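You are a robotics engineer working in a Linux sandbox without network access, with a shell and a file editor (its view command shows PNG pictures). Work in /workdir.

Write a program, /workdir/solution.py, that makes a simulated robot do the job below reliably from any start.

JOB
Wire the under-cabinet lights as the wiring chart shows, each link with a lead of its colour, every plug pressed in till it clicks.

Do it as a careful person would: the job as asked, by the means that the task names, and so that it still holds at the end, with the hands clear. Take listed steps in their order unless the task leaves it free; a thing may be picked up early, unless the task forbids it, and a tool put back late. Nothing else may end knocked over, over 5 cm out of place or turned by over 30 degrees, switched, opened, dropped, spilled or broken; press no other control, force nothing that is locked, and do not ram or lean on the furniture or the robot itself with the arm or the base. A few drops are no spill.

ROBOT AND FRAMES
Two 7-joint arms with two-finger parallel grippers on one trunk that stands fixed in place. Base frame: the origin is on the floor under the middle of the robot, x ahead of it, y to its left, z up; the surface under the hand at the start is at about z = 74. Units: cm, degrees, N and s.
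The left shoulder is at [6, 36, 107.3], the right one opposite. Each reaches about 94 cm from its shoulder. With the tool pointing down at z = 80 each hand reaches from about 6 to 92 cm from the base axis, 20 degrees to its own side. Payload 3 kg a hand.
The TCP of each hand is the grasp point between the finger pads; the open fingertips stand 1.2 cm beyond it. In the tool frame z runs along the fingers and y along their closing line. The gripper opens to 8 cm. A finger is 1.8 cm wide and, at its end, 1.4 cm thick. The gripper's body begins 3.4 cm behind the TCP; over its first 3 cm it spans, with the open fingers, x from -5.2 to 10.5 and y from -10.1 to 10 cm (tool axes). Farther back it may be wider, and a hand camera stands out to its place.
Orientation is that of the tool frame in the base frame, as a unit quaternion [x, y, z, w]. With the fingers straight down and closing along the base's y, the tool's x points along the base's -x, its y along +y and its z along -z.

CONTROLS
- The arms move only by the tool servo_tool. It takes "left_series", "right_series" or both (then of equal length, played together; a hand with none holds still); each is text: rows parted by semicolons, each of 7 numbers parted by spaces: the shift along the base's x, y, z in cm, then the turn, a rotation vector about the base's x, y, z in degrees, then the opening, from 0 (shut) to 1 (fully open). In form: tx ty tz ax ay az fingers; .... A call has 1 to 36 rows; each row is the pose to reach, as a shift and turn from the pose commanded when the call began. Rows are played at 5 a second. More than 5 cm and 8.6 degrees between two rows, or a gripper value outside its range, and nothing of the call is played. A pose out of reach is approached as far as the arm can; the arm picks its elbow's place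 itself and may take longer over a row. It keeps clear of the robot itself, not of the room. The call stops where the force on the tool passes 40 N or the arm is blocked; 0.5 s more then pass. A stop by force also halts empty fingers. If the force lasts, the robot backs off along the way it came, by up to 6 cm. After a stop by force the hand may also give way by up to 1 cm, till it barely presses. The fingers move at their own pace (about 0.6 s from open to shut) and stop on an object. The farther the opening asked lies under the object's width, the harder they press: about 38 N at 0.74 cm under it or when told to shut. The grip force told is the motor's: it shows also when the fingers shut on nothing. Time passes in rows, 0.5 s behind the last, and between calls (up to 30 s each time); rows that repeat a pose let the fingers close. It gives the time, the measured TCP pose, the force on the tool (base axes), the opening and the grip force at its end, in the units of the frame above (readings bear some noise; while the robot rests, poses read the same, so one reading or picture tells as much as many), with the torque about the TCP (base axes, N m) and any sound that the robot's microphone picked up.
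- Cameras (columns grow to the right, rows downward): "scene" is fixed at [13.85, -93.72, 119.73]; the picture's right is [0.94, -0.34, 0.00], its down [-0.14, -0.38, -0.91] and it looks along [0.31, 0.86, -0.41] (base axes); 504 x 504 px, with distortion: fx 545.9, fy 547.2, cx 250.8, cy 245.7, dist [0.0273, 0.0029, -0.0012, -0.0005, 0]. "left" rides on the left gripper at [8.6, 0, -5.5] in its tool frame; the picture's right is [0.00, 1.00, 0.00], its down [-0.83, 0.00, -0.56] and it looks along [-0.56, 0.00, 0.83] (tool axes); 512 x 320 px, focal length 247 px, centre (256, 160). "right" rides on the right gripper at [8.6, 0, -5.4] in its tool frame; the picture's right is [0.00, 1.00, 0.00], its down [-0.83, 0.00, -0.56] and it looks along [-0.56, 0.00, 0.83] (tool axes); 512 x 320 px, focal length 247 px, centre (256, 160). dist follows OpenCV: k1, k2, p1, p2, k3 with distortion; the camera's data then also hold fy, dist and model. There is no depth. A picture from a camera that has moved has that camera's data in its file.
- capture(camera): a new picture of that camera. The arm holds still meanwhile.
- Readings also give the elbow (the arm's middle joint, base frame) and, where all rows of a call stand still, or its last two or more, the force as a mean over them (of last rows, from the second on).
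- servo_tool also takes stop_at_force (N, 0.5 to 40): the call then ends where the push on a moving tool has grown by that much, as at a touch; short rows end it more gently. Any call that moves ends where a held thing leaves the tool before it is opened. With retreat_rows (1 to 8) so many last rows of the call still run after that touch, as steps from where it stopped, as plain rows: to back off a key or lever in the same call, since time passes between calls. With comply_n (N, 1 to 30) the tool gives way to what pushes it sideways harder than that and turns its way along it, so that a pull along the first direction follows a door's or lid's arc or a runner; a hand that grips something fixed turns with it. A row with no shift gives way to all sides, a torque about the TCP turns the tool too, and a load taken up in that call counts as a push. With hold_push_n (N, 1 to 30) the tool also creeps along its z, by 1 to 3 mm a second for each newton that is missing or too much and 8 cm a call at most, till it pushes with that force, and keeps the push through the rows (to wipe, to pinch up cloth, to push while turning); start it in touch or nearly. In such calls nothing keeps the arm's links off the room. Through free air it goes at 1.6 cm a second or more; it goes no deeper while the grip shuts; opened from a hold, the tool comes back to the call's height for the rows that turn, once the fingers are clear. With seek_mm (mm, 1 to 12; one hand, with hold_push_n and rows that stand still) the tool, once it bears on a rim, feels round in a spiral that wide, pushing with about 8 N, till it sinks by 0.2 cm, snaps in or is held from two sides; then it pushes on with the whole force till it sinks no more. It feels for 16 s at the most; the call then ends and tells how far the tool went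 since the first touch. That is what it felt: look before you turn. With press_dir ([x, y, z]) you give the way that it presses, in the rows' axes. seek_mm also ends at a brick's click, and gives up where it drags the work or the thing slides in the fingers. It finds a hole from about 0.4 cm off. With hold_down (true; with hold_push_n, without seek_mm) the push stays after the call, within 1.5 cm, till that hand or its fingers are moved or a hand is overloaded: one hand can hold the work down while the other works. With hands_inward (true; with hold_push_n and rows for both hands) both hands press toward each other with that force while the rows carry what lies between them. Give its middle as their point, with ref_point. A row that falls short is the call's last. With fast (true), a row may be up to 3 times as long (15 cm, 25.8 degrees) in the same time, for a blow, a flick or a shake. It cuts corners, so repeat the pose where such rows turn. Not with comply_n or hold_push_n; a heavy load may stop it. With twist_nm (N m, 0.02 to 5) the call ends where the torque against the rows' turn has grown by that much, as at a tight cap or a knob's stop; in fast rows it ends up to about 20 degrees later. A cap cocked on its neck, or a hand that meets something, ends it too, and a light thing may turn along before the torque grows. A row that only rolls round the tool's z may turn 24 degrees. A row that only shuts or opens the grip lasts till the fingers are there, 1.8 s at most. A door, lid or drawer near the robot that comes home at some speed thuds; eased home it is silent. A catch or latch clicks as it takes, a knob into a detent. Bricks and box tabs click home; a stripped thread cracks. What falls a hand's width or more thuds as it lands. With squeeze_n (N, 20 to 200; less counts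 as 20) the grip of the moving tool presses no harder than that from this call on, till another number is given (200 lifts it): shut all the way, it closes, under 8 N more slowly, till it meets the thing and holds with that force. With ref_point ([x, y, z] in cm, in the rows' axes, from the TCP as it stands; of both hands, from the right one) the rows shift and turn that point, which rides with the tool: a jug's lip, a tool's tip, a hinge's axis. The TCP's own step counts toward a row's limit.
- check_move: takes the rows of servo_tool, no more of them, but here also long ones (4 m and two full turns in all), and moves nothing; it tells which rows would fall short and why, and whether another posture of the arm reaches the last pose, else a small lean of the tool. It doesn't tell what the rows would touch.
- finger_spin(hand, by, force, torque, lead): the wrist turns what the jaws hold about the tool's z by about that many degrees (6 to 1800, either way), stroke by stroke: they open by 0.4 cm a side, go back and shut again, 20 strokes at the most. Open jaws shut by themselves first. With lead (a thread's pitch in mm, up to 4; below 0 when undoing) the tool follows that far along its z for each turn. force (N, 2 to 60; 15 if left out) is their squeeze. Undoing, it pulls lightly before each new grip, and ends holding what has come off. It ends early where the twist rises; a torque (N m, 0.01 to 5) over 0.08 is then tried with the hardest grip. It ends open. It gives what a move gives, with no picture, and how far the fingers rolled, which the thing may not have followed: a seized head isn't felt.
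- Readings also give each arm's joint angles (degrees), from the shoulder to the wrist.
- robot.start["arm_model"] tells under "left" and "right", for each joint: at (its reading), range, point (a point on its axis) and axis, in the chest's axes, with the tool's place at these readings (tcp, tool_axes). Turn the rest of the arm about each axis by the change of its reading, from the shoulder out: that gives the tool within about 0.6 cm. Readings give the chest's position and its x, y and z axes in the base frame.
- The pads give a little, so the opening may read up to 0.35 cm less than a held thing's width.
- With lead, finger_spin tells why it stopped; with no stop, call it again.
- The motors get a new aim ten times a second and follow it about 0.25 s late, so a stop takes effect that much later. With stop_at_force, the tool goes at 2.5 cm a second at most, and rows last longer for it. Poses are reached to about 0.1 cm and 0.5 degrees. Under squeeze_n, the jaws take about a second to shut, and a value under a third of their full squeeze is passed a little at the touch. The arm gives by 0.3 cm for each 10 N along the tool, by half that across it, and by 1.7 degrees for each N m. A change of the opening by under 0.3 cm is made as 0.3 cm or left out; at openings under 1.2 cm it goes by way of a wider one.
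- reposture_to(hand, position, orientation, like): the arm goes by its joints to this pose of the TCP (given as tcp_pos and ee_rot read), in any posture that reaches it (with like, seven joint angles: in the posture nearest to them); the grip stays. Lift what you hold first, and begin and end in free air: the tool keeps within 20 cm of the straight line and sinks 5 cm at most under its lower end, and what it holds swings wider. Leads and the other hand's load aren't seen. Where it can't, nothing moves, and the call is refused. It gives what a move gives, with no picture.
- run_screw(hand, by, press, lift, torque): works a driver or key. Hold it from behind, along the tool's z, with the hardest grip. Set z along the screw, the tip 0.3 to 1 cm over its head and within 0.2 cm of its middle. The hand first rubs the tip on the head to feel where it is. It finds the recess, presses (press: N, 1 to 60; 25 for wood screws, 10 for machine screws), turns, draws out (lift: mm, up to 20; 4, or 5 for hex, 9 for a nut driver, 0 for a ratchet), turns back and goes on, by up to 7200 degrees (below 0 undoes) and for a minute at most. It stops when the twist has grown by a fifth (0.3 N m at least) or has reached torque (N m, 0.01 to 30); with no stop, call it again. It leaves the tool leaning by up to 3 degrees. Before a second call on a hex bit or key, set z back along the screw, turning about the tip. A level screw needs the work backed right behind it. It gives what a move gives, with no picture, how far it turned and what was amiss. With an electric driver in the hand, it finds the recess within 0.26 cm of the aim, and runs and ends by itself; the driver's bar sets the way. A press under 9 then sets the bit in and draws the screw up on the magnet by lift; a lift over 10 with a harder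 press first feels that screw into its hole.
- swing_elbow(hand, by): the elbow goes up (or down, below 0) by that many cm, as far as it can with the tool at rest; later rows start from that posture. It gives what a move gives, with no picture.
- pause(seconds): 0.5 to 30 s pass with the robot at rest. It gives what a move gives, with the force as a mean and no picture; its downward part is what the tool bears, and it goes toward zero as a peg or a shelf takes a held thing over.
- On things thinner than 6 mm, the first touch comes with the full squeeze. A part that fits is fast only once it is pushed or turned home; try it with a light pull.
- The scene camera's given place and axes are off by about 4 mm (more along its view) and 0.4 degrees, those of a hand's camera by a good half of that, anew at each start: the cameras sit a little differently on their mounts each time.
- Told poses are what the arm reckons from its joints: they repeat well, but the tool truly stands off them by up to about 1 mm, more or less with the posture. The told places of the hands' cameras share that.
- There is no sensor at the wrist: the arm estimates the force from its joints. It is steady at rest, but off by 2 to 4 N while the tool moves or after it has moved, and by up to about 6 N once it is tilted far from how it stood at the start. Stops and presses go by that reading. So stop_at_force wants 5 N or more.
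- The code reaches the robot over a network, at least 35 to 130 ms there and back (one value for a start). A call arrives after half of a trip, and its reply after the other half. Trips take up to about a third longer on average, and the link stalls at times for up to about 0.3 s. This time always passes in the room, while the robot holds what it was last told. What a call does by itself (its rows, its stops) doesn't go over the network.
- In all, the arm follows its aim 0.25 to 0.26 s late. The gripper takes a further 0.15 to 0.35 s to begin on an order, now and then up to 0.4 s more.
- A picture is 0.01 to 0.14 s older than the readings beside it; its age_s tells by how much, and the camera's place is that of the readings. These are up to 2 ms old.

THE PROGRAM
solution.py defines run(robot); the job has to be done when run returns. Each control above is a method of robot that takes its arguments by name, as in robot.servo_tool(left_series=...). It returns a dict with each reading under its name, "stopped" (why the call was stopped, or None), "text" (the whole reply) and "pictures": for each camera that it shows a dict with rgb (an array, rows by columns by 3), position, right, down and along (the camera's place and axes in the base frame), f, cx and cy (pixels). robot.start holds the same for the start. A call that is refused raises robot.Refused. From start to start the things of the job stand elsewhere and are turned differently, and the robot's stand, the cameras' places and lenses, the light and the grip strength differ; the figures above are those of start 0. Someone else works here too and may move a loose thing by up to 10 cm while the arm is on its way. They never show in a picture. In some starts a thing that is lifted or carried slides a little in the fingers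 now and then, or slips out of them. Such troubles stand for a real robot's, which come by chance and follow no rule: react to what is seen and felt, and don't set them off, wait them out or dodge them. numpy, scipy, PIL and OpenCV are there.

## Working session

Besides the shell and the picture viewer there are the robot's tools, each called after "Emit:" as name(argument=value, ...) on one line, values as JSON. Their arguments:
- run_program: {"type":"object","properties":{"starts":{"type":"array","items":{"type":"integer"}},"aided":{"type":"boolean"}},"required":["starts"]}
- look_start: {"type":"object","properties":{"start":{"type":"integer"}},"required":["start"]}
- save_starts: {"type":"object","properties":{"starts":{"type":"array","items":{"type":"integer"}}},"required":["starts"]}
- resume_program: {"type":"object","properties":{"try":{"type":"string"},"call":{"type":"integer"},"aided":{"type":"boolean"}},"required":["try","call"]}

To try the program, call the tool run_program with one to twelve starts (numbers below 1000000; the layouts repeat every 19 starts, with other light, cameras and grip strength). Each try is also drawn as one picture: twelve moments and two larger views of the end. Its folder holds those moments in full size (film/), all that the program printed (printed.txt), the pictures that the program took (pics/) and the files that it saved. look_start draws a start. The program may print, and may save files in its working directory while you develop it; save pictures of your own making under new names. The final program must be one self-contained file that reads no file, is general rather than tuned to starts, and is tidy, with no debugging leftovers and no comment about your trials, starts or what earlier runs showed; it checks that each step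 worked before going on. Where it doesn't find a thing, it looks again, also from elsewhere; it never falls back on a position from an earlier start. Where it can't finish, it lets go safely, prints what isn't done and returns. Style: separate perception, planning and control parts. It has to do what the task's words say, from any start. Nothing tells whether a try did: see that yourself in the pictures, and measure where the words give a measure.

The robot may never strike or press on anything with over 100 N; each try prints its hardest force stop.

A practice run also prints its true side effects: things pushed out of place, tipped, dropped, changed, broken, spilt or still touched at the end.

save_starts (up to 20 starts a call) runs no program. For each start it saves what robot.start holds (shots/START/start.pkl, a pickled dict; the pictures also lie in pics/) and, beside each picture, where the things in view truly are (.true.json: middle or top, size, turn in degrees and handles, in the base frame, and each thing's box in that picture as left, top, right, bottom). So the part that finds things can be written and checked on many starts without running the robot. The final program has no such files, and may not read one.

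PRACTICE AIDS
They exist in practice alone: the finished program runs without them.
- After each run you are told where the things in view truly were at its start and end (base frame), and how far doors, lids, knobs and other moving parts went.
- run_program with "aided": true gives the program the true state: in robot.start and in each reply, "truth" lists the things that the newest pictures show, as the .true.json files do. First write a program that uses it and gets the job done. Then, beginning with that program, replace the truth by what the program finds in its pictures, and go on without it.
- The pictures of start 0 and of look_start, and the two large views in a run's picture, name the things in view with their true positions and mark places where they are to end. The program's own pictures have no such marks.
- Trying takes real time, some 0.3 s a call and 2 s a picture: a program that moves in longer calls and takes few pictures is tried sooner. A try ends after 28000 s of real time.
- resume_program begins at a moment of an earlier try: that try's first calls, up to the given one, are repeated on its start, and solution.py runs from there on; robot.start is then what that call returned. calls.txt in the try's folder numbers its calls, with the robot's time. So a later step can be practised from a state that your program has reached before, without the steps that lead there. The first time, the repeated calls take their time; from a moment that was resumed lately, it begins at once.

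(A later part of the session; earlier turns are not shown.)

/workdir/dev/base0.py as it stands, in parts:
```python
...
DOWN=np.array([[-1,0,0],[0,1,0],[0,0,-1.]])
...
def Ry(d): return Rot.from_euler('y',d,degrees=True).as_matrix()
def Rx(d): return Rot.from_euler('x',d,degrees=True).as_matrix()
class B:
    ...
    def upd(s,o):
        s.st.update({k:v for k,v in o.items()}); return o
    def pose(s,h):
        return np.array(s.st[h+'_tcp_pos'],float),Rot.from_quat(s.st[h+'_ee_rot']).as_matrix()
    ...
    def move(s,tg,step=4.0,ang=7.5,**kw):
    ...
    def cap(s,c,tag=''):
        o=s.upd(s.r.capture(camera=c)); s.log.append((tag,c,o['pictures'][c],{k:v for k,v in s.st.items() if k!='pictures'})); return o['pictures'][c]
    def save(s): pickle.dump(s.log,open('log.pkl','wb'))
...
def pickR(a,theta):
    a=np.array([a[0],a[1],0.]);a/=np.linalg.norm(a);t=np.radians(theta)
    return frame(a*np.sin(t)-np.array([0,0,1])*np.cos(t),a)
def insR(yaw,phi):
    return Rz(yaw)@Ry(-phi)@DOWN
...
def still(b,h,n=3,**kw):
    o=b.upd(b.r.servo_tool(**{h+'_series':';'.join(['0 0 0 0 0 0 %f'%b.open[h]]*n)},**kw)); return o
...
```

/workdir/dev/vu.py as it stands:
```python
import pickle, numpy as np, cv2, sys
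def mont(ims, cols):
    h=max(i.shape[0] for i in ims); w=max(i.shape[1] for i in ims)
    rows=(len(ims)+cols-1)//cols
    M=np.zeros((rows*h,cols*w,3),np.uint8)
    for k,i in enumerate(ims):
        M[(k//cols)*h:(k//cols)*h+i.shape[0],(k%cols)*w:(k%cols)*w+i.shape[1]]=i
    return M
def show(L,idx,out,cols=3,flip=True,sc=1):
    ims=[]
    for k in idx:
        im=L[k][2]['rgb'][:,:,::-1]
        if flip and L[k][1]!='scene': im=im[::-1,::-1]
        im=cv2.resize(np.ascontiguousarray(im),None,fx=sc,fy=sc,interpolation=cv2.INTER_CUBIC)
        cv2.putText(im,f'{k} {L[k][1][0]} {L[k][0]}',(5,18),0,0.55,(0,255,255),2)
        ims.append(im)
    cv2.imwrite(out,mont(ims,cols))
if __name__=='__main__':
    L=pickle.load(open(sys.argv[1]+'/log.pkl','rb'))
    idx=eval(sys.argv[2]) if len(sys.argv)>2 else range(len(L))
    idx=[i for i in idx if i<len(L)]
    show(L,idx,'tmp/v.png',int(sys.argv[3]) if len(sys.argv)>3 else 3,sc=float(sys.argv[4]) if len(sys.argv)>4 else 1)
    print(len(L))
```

```bash
cd /workdir; cat runs/005_start0/printed.txt | cut -c1-330 | tail -n +12; python3 dev/vu.py runs/005_start0 "range(10)" 4 0.9
```

```text
roll None [2.4, -8.1, 18.8, 156.7, -136.2, 22.1, -195.1]
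move 3 rows stopped None t 20.2 pics []
    right [ 52.7  -15.93  89.02] err [-0.03 -0.04 -0.08] 0.17 F [1.4, -3.2, -0.7] w 1.23 q [-98.5, -23.4, 120.6, 130.4, -144.9, -1.6, -183.9]
move 2 rows stopped None t 21.2 pics []
    right [ 52.71 -15.84  81.78] err [-0.02  0.05  0.08] 0.17 F [1.1, -2.4, 0.1] w 1.23 q [-115.3, -28.8, 140.7, 129.0, -150.9, 7.3, -175.3]
   T {'name': 'white barrel plug', 'centre': [39.8, -5.0, 74.6], 'yaw': -121.0, 'tilt': 90, 'foot_top_z': [74.0, 75.3]}
   T {'name': 'white barrel plug', 'centre': [37.5, -8.8, 74.6], 'yaw': -121.0, 'tilt': 90, 'foot_top_z': [74.0, 75.3]}
   T {'name': 'white barrel plug', 'centre': [49.2, -22.1, 76.0], 'yaw': 93.0, 'tilt': 35, 'foot_top_z': [73.5, 78.5]}
   T {'name': 'white barrel plug', 'centre': [53.7, -15.9, 81.5], 'yaw': 89.0, 'tilt': 0, 'foot_top_z': [79.1, 83.8]}
   T {'name': 'white barrel plug', 'centre': [43.0, -42.8, 74.6], 'yaw': -102.0, 'tilt': 90, 'foot_top_z': [74.0, 75.3]}
   T {'name': 'white barrel plug', 'centre': [42.0, -47.2, 74.6], 'yaw': -102.0, 'tilt': 90, 'foot_top_z': [74.0, 75.3]}
time_s: 25.9
right_tcp_pos: [52.84, -15.76, 80.09]
right_ee_rot: [0.004, 0.936, 0.002, 0.352]
right_contact_force: [1.7, -2.5, 0.6]
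right_mean force: [0.86, -2.29, 8.21]
right_wrist_torque: [-0.09, -0.01, 0.42]
right_gripper_width: 1.23
right_finger_force: 37.6
right_joint angles: [-116.3, -31.1, 142.8, 128.9, -151.9, 10.4, -172.2]
right_elbow: [20.2, -18.51, 130.98]
right joints allow a turn about the tool's z of: [310.0, -50.0]
the right tool went since the first touch: [-0.01, 0.02, -0.61]
heard: snap
stopped in row 3 (right hand): it sank and bears again, or is held from two sides; the commanded pose is now the measured one
   T {'name': 'white barrel plug', 'centre': [39.8, -5.0, 74.6], 'yaw': -121.0, 'tilt': 90, 'foot_top_z': [74.0, 75.3]}
   T {'name': 'white barrel plug', 'centre': [37.5, -8.8, 74.6], 'yaw': -121.0, 'tilt': 90, 'foot_top_z': [74.0, 75.3]}
   T {'name': 'white barrel plug', 'centre': [48.8, -21.8, 75.8], 'yaw': 101.0, 'tilt': 44, 'foot_top_z': [73.4, 78.1]}
   T {'name': 'white barrel plug', 'centre': [53.8, -15.8, 79.9], 'yaw': 89.0, 'tilt': 3, 'foot_top_z': [77.5, 82.3]}
   T {'name': 'white barrel plug', 'centre': [43.0, -42.8, 74.6], 'yaw': -102.0, 'tilt': 90, 'foot_top_z': [74.0, 75.3]}
   T {'name': 'white barrel plug', 'centre': [42.0, -47.2, 74.6], 'yaw': -102.0, 'tilt': 90, 'foot_top_z': [74.0, 75.3]}
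time_s: 27.6
right_tcp_pos: [52.84, -15.76, 80.09]
right_ee_rot: [0.004, 0.936, 0.002, 0.352]
right_contact_force: [1.4, -2.5, 0.7]
right_mean force: [1.5, -2.53, 0.78]
right_wrist_torque: [-0.08, -0.05, 0.4]
right_gripper_width: 2.55
right_finger_force: 0.1
right_joint angles: [-116.3, -31.1, 142.8, 128.9, -151.9, 10.4, -172.2]
right_elbow: [20.2, -18.51, 130.98]
right joints allow a turn about the tool's z of: [310.0, -50.0]
move 1 rows stopped None t 28.3 pics []
    right [ 50.89 -15.77  82.31] err [ 0.03 -0.01 -0.04] 0.16 F [0.4, -2.9, -0.8] w 2.55 q [-109.4, -26.7, 136.7, 133.4, -149.3, 9.6, -175.3]
move 3 rows stopped None t 29.6 pics []
    right [ 40.82 -15.8   86.1 ] err [-0.02 -0.04  0.01] 0.11 F [0.6, -2.3, 0.2] w 2.55 q [-65.7, -10.6, 98.1, 153.9, -129.0, 15.7, -197.4]
   T {'name': 'white link lead', 'centre': [31.4, -2.5, 74.3], 'corners': [[37.9, -3.8, 74.6], [28.2, 1.5, 74.2], [26.5, -1.7, 74.2], [35.6, -7.7, 74.6]], 'top_z': 74.7}
   T {'name': 'white barrel plug', 'centre': [39.8, -5.0, 74.6], 'yaw': -121.0, 'tilt': 90, 'foot_top_z': [74.0, 75.3]}
   T {'name': 'white barrel plug', 'centre': [37.5, -8.8, 74.6], 'yaw': -121.0, 'tilt': 90, 'foot_top_z': [74.0, 75.3]}
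   T {'name': 'white link lead', 'centre': [54.3, -21.9, 84.1], 'corners': [[56.2, -26.0, 85.9], [53.7, -15.8, 82.0], [53.7, -15.8, 82.5], [55.9, -26.0, 84.8]], 'top_z': 88.4}
   T {'name': 'white barrel plug', 'centre': [48.8, -21.8, 75.8], 'yaw': 101.0, 'tilt': 44, 'foot_top_z': [73.4, 78.1]}
   T {'name': 'white barrel plug', 'centre': [53.8, -15.8, 79.9], 'yaw': 89.0, 'tilt': 3, 'foot_top_z': [77.5, 82.3]}
   T {'name': 'white link lead', 'centre': [34.2, -43.2, 74.3], 'corners': [[40.8, -42.4, 74.6], [29.9, -40.4, 74.2], [29.4, -44.0, 74.2], [39.9, -46.8, 74.6]], 'top_z': 74.7}
   T {'name': 'white barrel plug', 'centre': [43.0, -42.8, 74.6], 'yaw': -102.0, 'tilt': 90, 'foot_top_z': [74.0, 75.3]}
   T {'name': 'white barrel plug', 'centre': [42.0, -47.2, 74.6], 'yaw': -102.0, 'tilt': 90, 'foot_top_z': [74.0, 75.3]}
11
```

View /workdir/tmp/v.png

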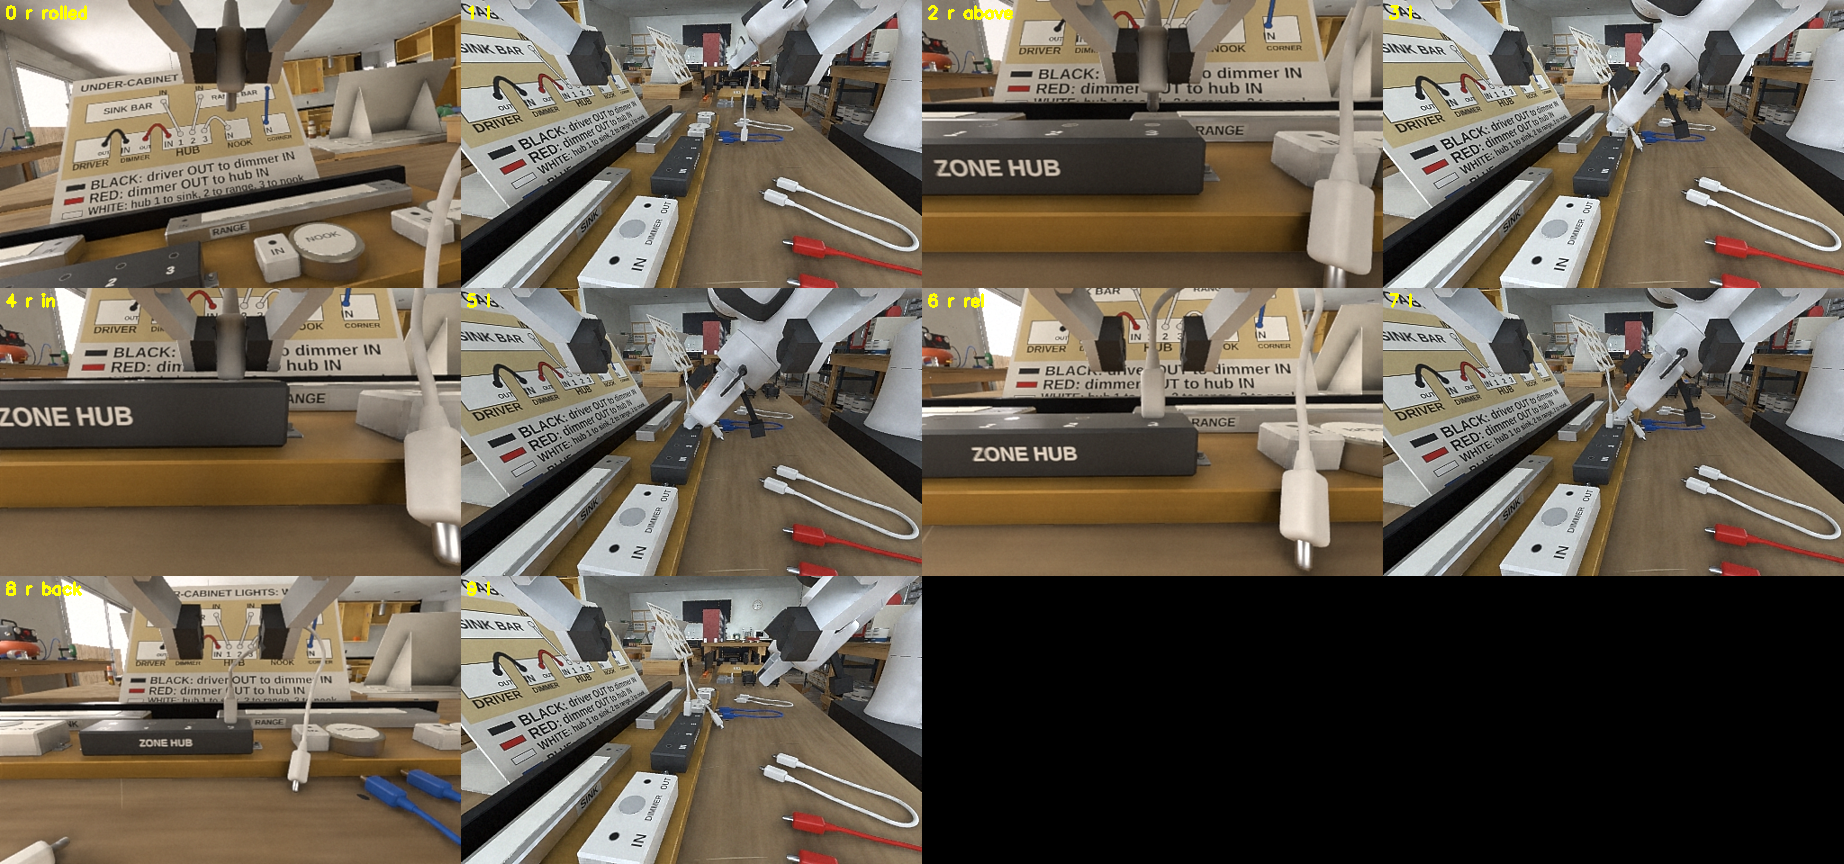

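```bash
cd /workdir; cat runs/005_start0/calls.txt | tr '\n' ';'; which gcc cc g++ clang; python3 -m pip list 2>/dev/null; cat dev/base0.py > solution.py; cat >> solution.py <<'E'
def plugs(b,near):
    for t in b.st.get('truth',[]):
        if 'plug' in t['name'] and np.linalg.norm(np.array(t['centre'])-near)<5: print('   T',t['centre'],t['yaw'],t['tilt'])
def run(robot):
    b=B(robot)
    h='right'; b.open[h]=0
    S=np.array([53.68,-15.9,78.4]); Ri=insR(0,40)
    tip=pickR([1,0,0],50).T@np.array([2.75,0,-0.93])
    for dphi,roll_,off in((0,0,(0.35,0)),(0,0,(0,0.5)),(0,0,(-0.6,-0.3)),(0,7,(0,0)),(0,12,(0,0)),(-6,0,(0,0)),(-12,0,(0,0)),(-18,0,(0,0)),(-26,0,(0,0))):
        R=Rx(roll_)@insR(0,40+dphi)
        b.move({h:(S+[off[0],off[1],1.5]-R@tip,R)})
        b.move({h:(S+[off[0],off[1],0.4]-R@tip,R)})
        b.cap('left'); plugs(b,S); t0=b.st['time_s']
        o=still(b,h,hold_push_n=25,seek_mm=8,press_dir=[0,0,-1])
        print('TEST',dphi,roll_,off,'dt',round(o['time_s']-t0,1),o['text'].split('\n')[-3:],np.round(b.pose(h)[0]+b.pose(h)[1]@tip-S,2),o[h+'_mean force'] if h+'_mean force' in o else None)
        b.cap('left'); plugs(b,S)
        p,R=b.pose(h)
        for k in range(1,9):
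            o=b.upd(robot.servo_tool(right_series=';'.join(['0 0 0.15 0 0 0 0']*3)))
            print('   pull',k,np.round(b.pose(h)[0]-p,2),o[h+'_contact_force'],[l for l in o['text'].split('\n') if 'heard' in l])
            if b.pose(h)[0][2]-p[2]>0.7: break
    b.save()
E
```

```text
1 3.0 s servo_tool;2 7.0 s reposture_to;3 8.0 s servo_tool;4 9.8 s servo_tool;5 11.1 s servo_tool;6 12.6 s servo_tool;7 17.6 s servo_tool;8 17.6 s capture;9 17.7 s capture;10 20.2 s servo_tool;11 21.2 s servo_tool;12 21.2 s capture;13 21.3 s capture;14 25.9 s servo_tool;15 25.9 s capture;16 26.0 s capture;17 27.6 s servo_tool;18 28.3 s servo_tool;19 28.4 s capture;20 28.4 s capture;21 29.6 s servo_tool;22 29.7 s capture;23 29.7 s capture;24 29.8 s capture;which: no gcc in (/usr/local/sbin:/usr/local/bin:/usr/sbin:/usr/bin:/sbin:/bin)
which: no cc in (/usr/local/sbin:/usr/local/bin:/usr/sbin:/usr/bin:/sbin:/bin)
which: no g++ in (/usr/local/sbin:/usr/local/bin:/usr/sbin:/usr/bin:/sbin:/bin)
which: no clang in (/usr/local/sbin:/usr/local/bin:/usr/sbin:/usr/bin:/sbin:/bin)
```

Emit:
resume_program(try="005_start0", call=10, aided=true)

```text
start 0: the program ran to its end; ended at 164 s after 94 calls; force stops 0; side effects: ul white3 lead b is still touched; picture: runs/006_start0/film.png
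truly, at the start (base frame, cm): black link lead middle [31.7, 18.5, 74.3]; black barrel plug middle [37.2, 25.3, 74.6], turned -54.0 degrees; black barrel plug middle [39.8, 21.6, 74.6], turned -54.0 degrees; red link lead middle [30.0, 6.7, 74.3]; red barrel plug middle [38.6, 7.8, 74.6], turned -97.0 degrees; red barrel plug middle [38.1, 3.4, 74.6], turned -97.0 degrees; white link lead middle [31.4, -2.5, 74.3]; white barrel plug middle [39.8, -5.0, 74.6], turned -121.0 degrees; white barrel plug middle [37.5, -8.8, 74.6], turned -121.0 degrees; white link lead middle [35.5, -18.9, 74.3]; white barrel plug middle [44.0, -16.8, 74.6], turned -91.0 degrees; white barrel plug middle [43.9, -21.3, 74.6], turned -91.0 degrees; white link lead middle [34.2, -43.2, 74.3]; white barrel plug middle [43.0, -42.8, 74.6], turned -102.0 degrees; white barrel plug middle [42.0, -47.2, 74.6], turned -102.0 degrees; blue link lead middle [38.9, -32.1, 74.3]
truly, at the end (base frame, cm): black link lead middle [31.7, 18.5, 74.3]; black barrel plug middle [37.2, 25.3, 74.6], turned -54.0 degrees; black barrel plug middle [39.8, 21.6, 74.6], turned -54.0 degrees; red link lead middle [30.0, 6.7, 74.3]; red barrel plug middle [38.6, 7.8, 74.6], turned -97.0 degrees; red barrel plug middle [38.1, 3.4, 74.6], turned -97.0 degrees; white link lead middle [31.4, -2.5, 74.3]; white barrel plug middle [39.8, -5.0, 74.6], turned -121.0 degrees; white barrel plug middle [37.5, -8.8, 74.6], turned -121.0 degrees; white link lead middle [56.1, -21.9, 83.3]; white barrel plug middle [48.5, -21.3, 75.6], turned 93.0 degrees; white barrel plug middle [54.6, -15.8, 81.1], turned 90.0 degrees; white link lead middle [34.2, -43.2, 74.3]; white barrel plug middle [43.0, -42.8, 74.6], turned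 -102.0 degrees; white barrel plug middle [42.0, -47.2, 74.6], turned -102.0 degrees; blue link lead middle [38.9, -32.1, 74.3]
on: [-0.01, 0.0, 107.29]', 'chest axes: [[1.0, 0.0, 0.0], [0.0, 1.0, 0.0], [0.0, 0.0, 1.0]]', 'stopped in row 3 (right hand): it sank and bears again, or is held from two sides; the commanded pose is now the measured one'] [ 0.03  0.11 -0.63] [0.84, -1.56, 8.31]
   T [54.2, -15.7, 80.3] 90.0 8
   pull 1 [0. 0. 0.] [0.1, -3.6, -3.6] []
   pull 2 [0.01 0.   0.01] [-1.0, -3.3, -11.0] []
   pull 3 [0.02 0.   0.01] [-2.1, -3.4, -14.3] []
   pull 4 [0.04 0.04 0.58] [0.9, -2.1, -0.3] []
   pull 5 [0.03 0.02 0.73] [1.5, -1.3, -0.4] []
move 2 rows stopped None t 133.9 pics []
    right [ 53.64 -15.91  82.85] err [-0.01 -0.01  0.05] 0.27 F [-0.2, -1.2, 0.8] w 1.23 q [-125.4, -34.2, 143.1, 114.8, -146.7, -19.0, -183.6]
move 1 rows stopped None t 134.8 pics []
    right [ 53.66 -15.88  81.63] err [ 0.01  0.02 -0.07] 0.39 F [0.2, -1.7, -0.4] w 1.23 q [-126.4, -35.1, 144.5, 115.1, -146.0, -17.2, -184.1]
   T [54.5, -15.9, 81.2] 90.0 15
TEST -18 0 (0, 0) dt 6.5 ['chest position: [-0.02, 0.0, 107.29]', 'chest axes: [[1.0, 0.0, 0.0001], [0.0, 1.0, 0.0], [-0.0001, 0.0, 1.0]]', 'stopped in row 3 (right hand): it sank and bears again, or is held from two sides; the commanded pose is now the measured one'] [-0.16  0.12 -0.5 ] [0.3, -0.66, 7.71]
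   T [54.3, -15.8, 80.4] 90.0 9
   pull 1 [0.   0.   0.01] [0.2, -1.1, -7.5] []
   pull 2 [0.   0.   0.01] [-0.7, -1.2, -11.2] []
   pull 3 [0.05 0.05 0.47] [0.4, -2.1, -1.0] []
   pull 4 [0.06 0.04 0.57] [0.6, -2.2, -0.6] []
   pull 5 [0.06 0.03 0.79] [-0.3, -2.1, 0.0] []
move 2 rows stopped None t 148.2 pics []
    right [ 53.97 -15.94  82.77] err [-0.08 -0.04 -0.01] 0.42 F [0.4, -0.4, 0.3] w 1.23 q [-128.5, -39.5, 143.2, 107.0, -145.2, -30.9, -184.7]
move 1 rows stopped None t 148.9 pics []
    right [ 54.11 -15.88  81.65] err [ 0.06  0.02 -0.03] 0.25 F [0.1, -0.9, 0.8] w 1.23 q [-129.0, -40.5, 144.0, 107.1, -144.4, -29.4, -185.3]
   T [54.9, -15.9, 81.1] 90.0 19
TEST -26 0 (0, 0) dt 9.3 ['chest position: [-0.01, 0.0, 107.29]', 'chest axes: [[1.0, 0.0, 0.0], [0.0, 1.0, 0.0], [0.0, 0.0, 1.0]]', 'stopped in row 3 (right hand): it sank and bears again, or is held from two sides; the commanded pose is now the measured one'] [-0.16  0.15 -0.41] [0.32, -0.66, 9.09]
   T [54.6, -15.8, 80.4] 90.0 19
   pull 1 [0.01 0.   0.  ] [-0.5, -0.4, -2.7] []
   pull 2 [0.01 0.02 0.32] [-0.6, -1.2, -0.4] []
   pull 3 [0.02 0.02 0.4 ] [0.4, -1.5, -0.7] []
   pull 4 [ 0.01 -0.02  0.61] [0.4, -1.7, -1.7] []
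   pull 5 [0.01 0.   0.74] [-0.2, -1.2, -1.6] []
```

```bash
cd /workdir; grep -vE "^move|^    right" runs/006_start0/printed.txt | sed -E "s/'chest[^']*', //g; s/; the commanded pose is now the measured one//" | cut -c1-200; python3 -c "
import importlib
for m in 'torch jax numba sklearn skimage matplotlib mujoco'.split():
    try: importlib.import_module(m); print(m)
    except Exception as e: pass"
```

```text
   T [54.0, -15.9, 81.3] 89.0 0
TEST 0 0 (0.35, 0) dt 4.6 ['heard: snap', 'stopped in row 3 (right hand): it sank and bears again, or is held from two sides'] [ 0.28  0.14 -1.04] [-0.29, -2.68, 9.66]
   T [53.9, -15.8, 79.8] 89.0 1
   pull 1 [0.01 0.01 0.  ] [0.6, -1.9, -3.7] []
   pull 2 [0.01 0.01 0.  ] [-0.6, -1.7, -11.5] []
   pull 3 [0.02 0.   0.14] [-1.8, -2.3, -11.2] []
   pull 4 [0.01 0.01 0.29] [-1.7, -1.7, -10.9] []
   pull 5 [0.   0.02 0.64] [-2.7, -3.6, -5.0] []
   pull 6 [0.   0.02 0.9 ] [-2.9, -3.9, -0.7] ['heard: pop']
   T [53.6, -15.5, 81.2] 90.0 1
TEST 0 0 (0, 0.5) dt 6.6 ['heard: snap', 'stopped in row 3 (right hand): it sank and bears again, or is held from two sides'] [ 0.2   0.13 -1.06] [0.23, -3.16, 8.09]
   T [53.8, -15.8, 79.8] 89.0 2
   pull 1 [0. 0. 0.] [-0.2, -2.0, -4.2] []
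   pull 2 [0.01 0.   0.01] [-1.7, -1.9, -12.1] []
   pull 3 [0.02 0.   0.13] [-2.0, -1.6, -12.2] []
   pull 4 [0.01 0.   0.28] [-1.4, -1.8, -12.7] []
   pull 5 [ 0.01 -0.01  0.73] [-3.0, -2.0, -3.6] ['heard: pop']
   T [53.0, -16.3, 81.3] 89.0 0
TEST 0 0 (-0.6, -0.3) dt 17.6 ['the right tool went since the first touch: [0.66, -0.18, -0.01]', 'chest axes: [[1.0, 0.0, 0.0002], [0.0, 1.0, -0.0001], [-0.0002, 0.0001, 1.0]]'] [-0.02 -0.48 -0.17] [
   T [53.7, -16.4, 80.8] 89.0 0
   pull 1 [ 0.04 -0.08  0.03] [-0.5, -1.4, 3.0] []
   pull 2 [ 0.03 -0.15  0.1 ] [0.6, -3.4, -0.9] []
   pull 3 [ 0.04 -0.12  0.21] [0.2, -2.7, -0.3] []
   pull 4 [ 0.04 -0.11  0.4 ] [0.7, -2.5, -0.6] []
   pull 5 [ 0.03 -0.11  0.49] [-0.1, -2.7, -0.1] []
   pull 6 [ 0.03 -0.11  0.69] [0.2, -3.4, -1.4] []
   pull 7 [ 0.06 -0.15  0.83] [0.5, -3.2, -1.1] []
   T [53.6, -16.3, 81.3] 89.0 7
TEST 0 7 (0, 0) dt 5.5 ['stopped in row 3 (right hand): it sank and bears again, or is held from two sides'] [ 0.19  0.19 -0.66] [0.74, -3.25, 8.1]
   T [53.8, -16.1, 80.3] 90.0 8
   pull 1 [0.   0.01 0.01] [1.2, -3.4, -3.0] []
   pull 2 [0.01 0.01 0.01] [-0.1, -3.3, -11.0] []
   pull 3 [0.02 0.01 0.02] [-1.1, -3.4, -14.6] []
   pull 4 [0.02 0.01 0.6 ] [0.6, -3.3, -0.4] []
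   pull 5 [0.   0.   0.73] [1.6, -3.5, -1.2] []
   T [53.6, -16.3, 82.5] 89.0 11
TEST 0 12 (0, 0) dt 8.2 ['stopped in row 3 (right hand): it sank and bears again, or is held from two sides'] [ 0.1   0.22 -0.53] [2.04, -1.86, 7.75]
   T [53.7, -16.2, 80.4] 89.0 12
   pull 1 [0.01 0.01 0.01] [1.4, -2.9, -4.0] []
   pull 2 [0.01 0.01 0.02] [0.2, -2.7, -11.8] []
   pull 3 [0.06 0.04 0.43] [1.0, -2.9, -0.4] []
   pull 4 [0.02 0.02 0.59] [0.9, -2.6, -1.2] []
   pull 5 [0.06 0.02 0.69] [1.5, -2.8, -1.1] []
   pull 6 [0.03 0.01 0.84] [1.2, -3.0, -1.6] []
   T [53.9, -16.0, 81.3] 90.0 3
TEST -6 0 (0, 0) dt 4.5 ['heard: snap', 'stopped in row 3 (right hand): it sank and bears again, or is held from two sides'] [ 0.09  0.14 -1.12] [0.8, -1.15, 8.89]
   T [53.9, -15.8, 79.8] 89.0 1
   pull 1 [0. 0. 0.] [-0.3, -2.4, -4.3] []
   pull 2 [0.02 0.   0.01] [-1.2, -1.9, -11.7] []
   pull 3 [ 0.01 -0.01  0.15] [-1.9, -2.2, -12.3] []
   pull 4 [0.02 0.01 0.31] [-1.9, -2.1, -12.1] []
   pull 5 [0.01 0.01 0.71] [-3.1, -2.9, -3.4] []
   T [54.2, -15.9, 81.3] 90.0 9
TEST -12 0 (0, 0) dt 8.2 ['stopped in row 3 (right hand): it sank and bears again, or is held from two sides'] [ 0.03  0.11 -0.63] [0.84, -1.56, 8.31]
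   T [54.2, -15.7, 80.3] 90.0 8
   pull 1 [0. 0. 0.] [0.1, -3.6, -3.6] []
   pull 2 [0.01 0.   0.01] [-1.0, -3.3, -11.0] []
   pull 3 [0.02 0.   0.01] [-2.1, -3.4, -14.3] []
   pull 4 [0.04 0.04 0.58] [0.9, -2.1, -0.3] []
   pull 5 [0.03 0.02 0.73] [1.5, -1.3, -0.4] []
   T [54.5, -15.9, 81.2] 90.0 15
TEST -18 0 (0, 0) dt 6.5 ['stopped in row 3 (right hand): it sank and bears again, or is held from two sides'] [-0.16  0.12 -0.5 ] [0.3, -0.66, 7.71]
   T [54.3, -15.8, 80.4] 90.0 9
   pull 1 [0.   0.   0.01] [0.2, -1.1, -7.5] []
   pull 2 [0.   0.   0.01] [-0.7, -1.2, -11.2] []
   pull 3 [0.05 0.05 0.47] [0.4, -2.1, -1.0] []
   pull 4 [0.06 0.04 0.57] [0.6, -2.2, -0.6] []
   pull 5 [0.06 0.03 0.79] [-0.3, -2.1, 0.0] []
   T [54.9, -15.9, 81.1] 90.0 19
TEST -26 0 (0, 0) dt 9.3 ['stopped in row 3 (right hand): it sank and bears again, or is held from two sides'] [-0.16  0.15 -0.41] [0.32, -0.66, 9.09]
   T [54.6, -15.8, 80.4] 90.0 19
   pull 1 [0.01 0.   0.  ] [-0.5, -0.4, -2.7] []
   pull 2 [0.01 0.02 0.32] [-0.6, -1.2, -0.4] []
   pull 3 [0.02 0.02 0.4 ] [0.4, -1.5, -0.7] []
   pull 4 [ 0.01 -0.02  0.61] [0.4, -1.7, -1.7] []
   pull 5 [0.01 0.   0.74] [-0.2, -1.2, -1.6] []
mujoco
```

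```bash
cd /workdir; cat dev/base0.py > solution.py; cat >> solution.py <<'E'
def run(robot):
    b=B(robot)
    R=Ry(25)@DOWN
    b.move({'left':([50,22,106],R),'right':([50,-22,106],R)})
    b.cap('left','high');b.cap('right','high')
    R=Ry(34)@DOWN
    b.move({'left':([40,26,99],R),'right':([40,-26,99],R)})
    b.cap('left','mid');b.cap('right','mid')
    b.move({'left':([42,45,108],DOWN),'right':([42,-4,104],Ry(-15)@DOWN)})
    b.cap('right','chart')
    b.move({'right':([42,-4,99],R)})
    b.cap('right','mid')
    b.save()
E
```

```text
(no output)
```

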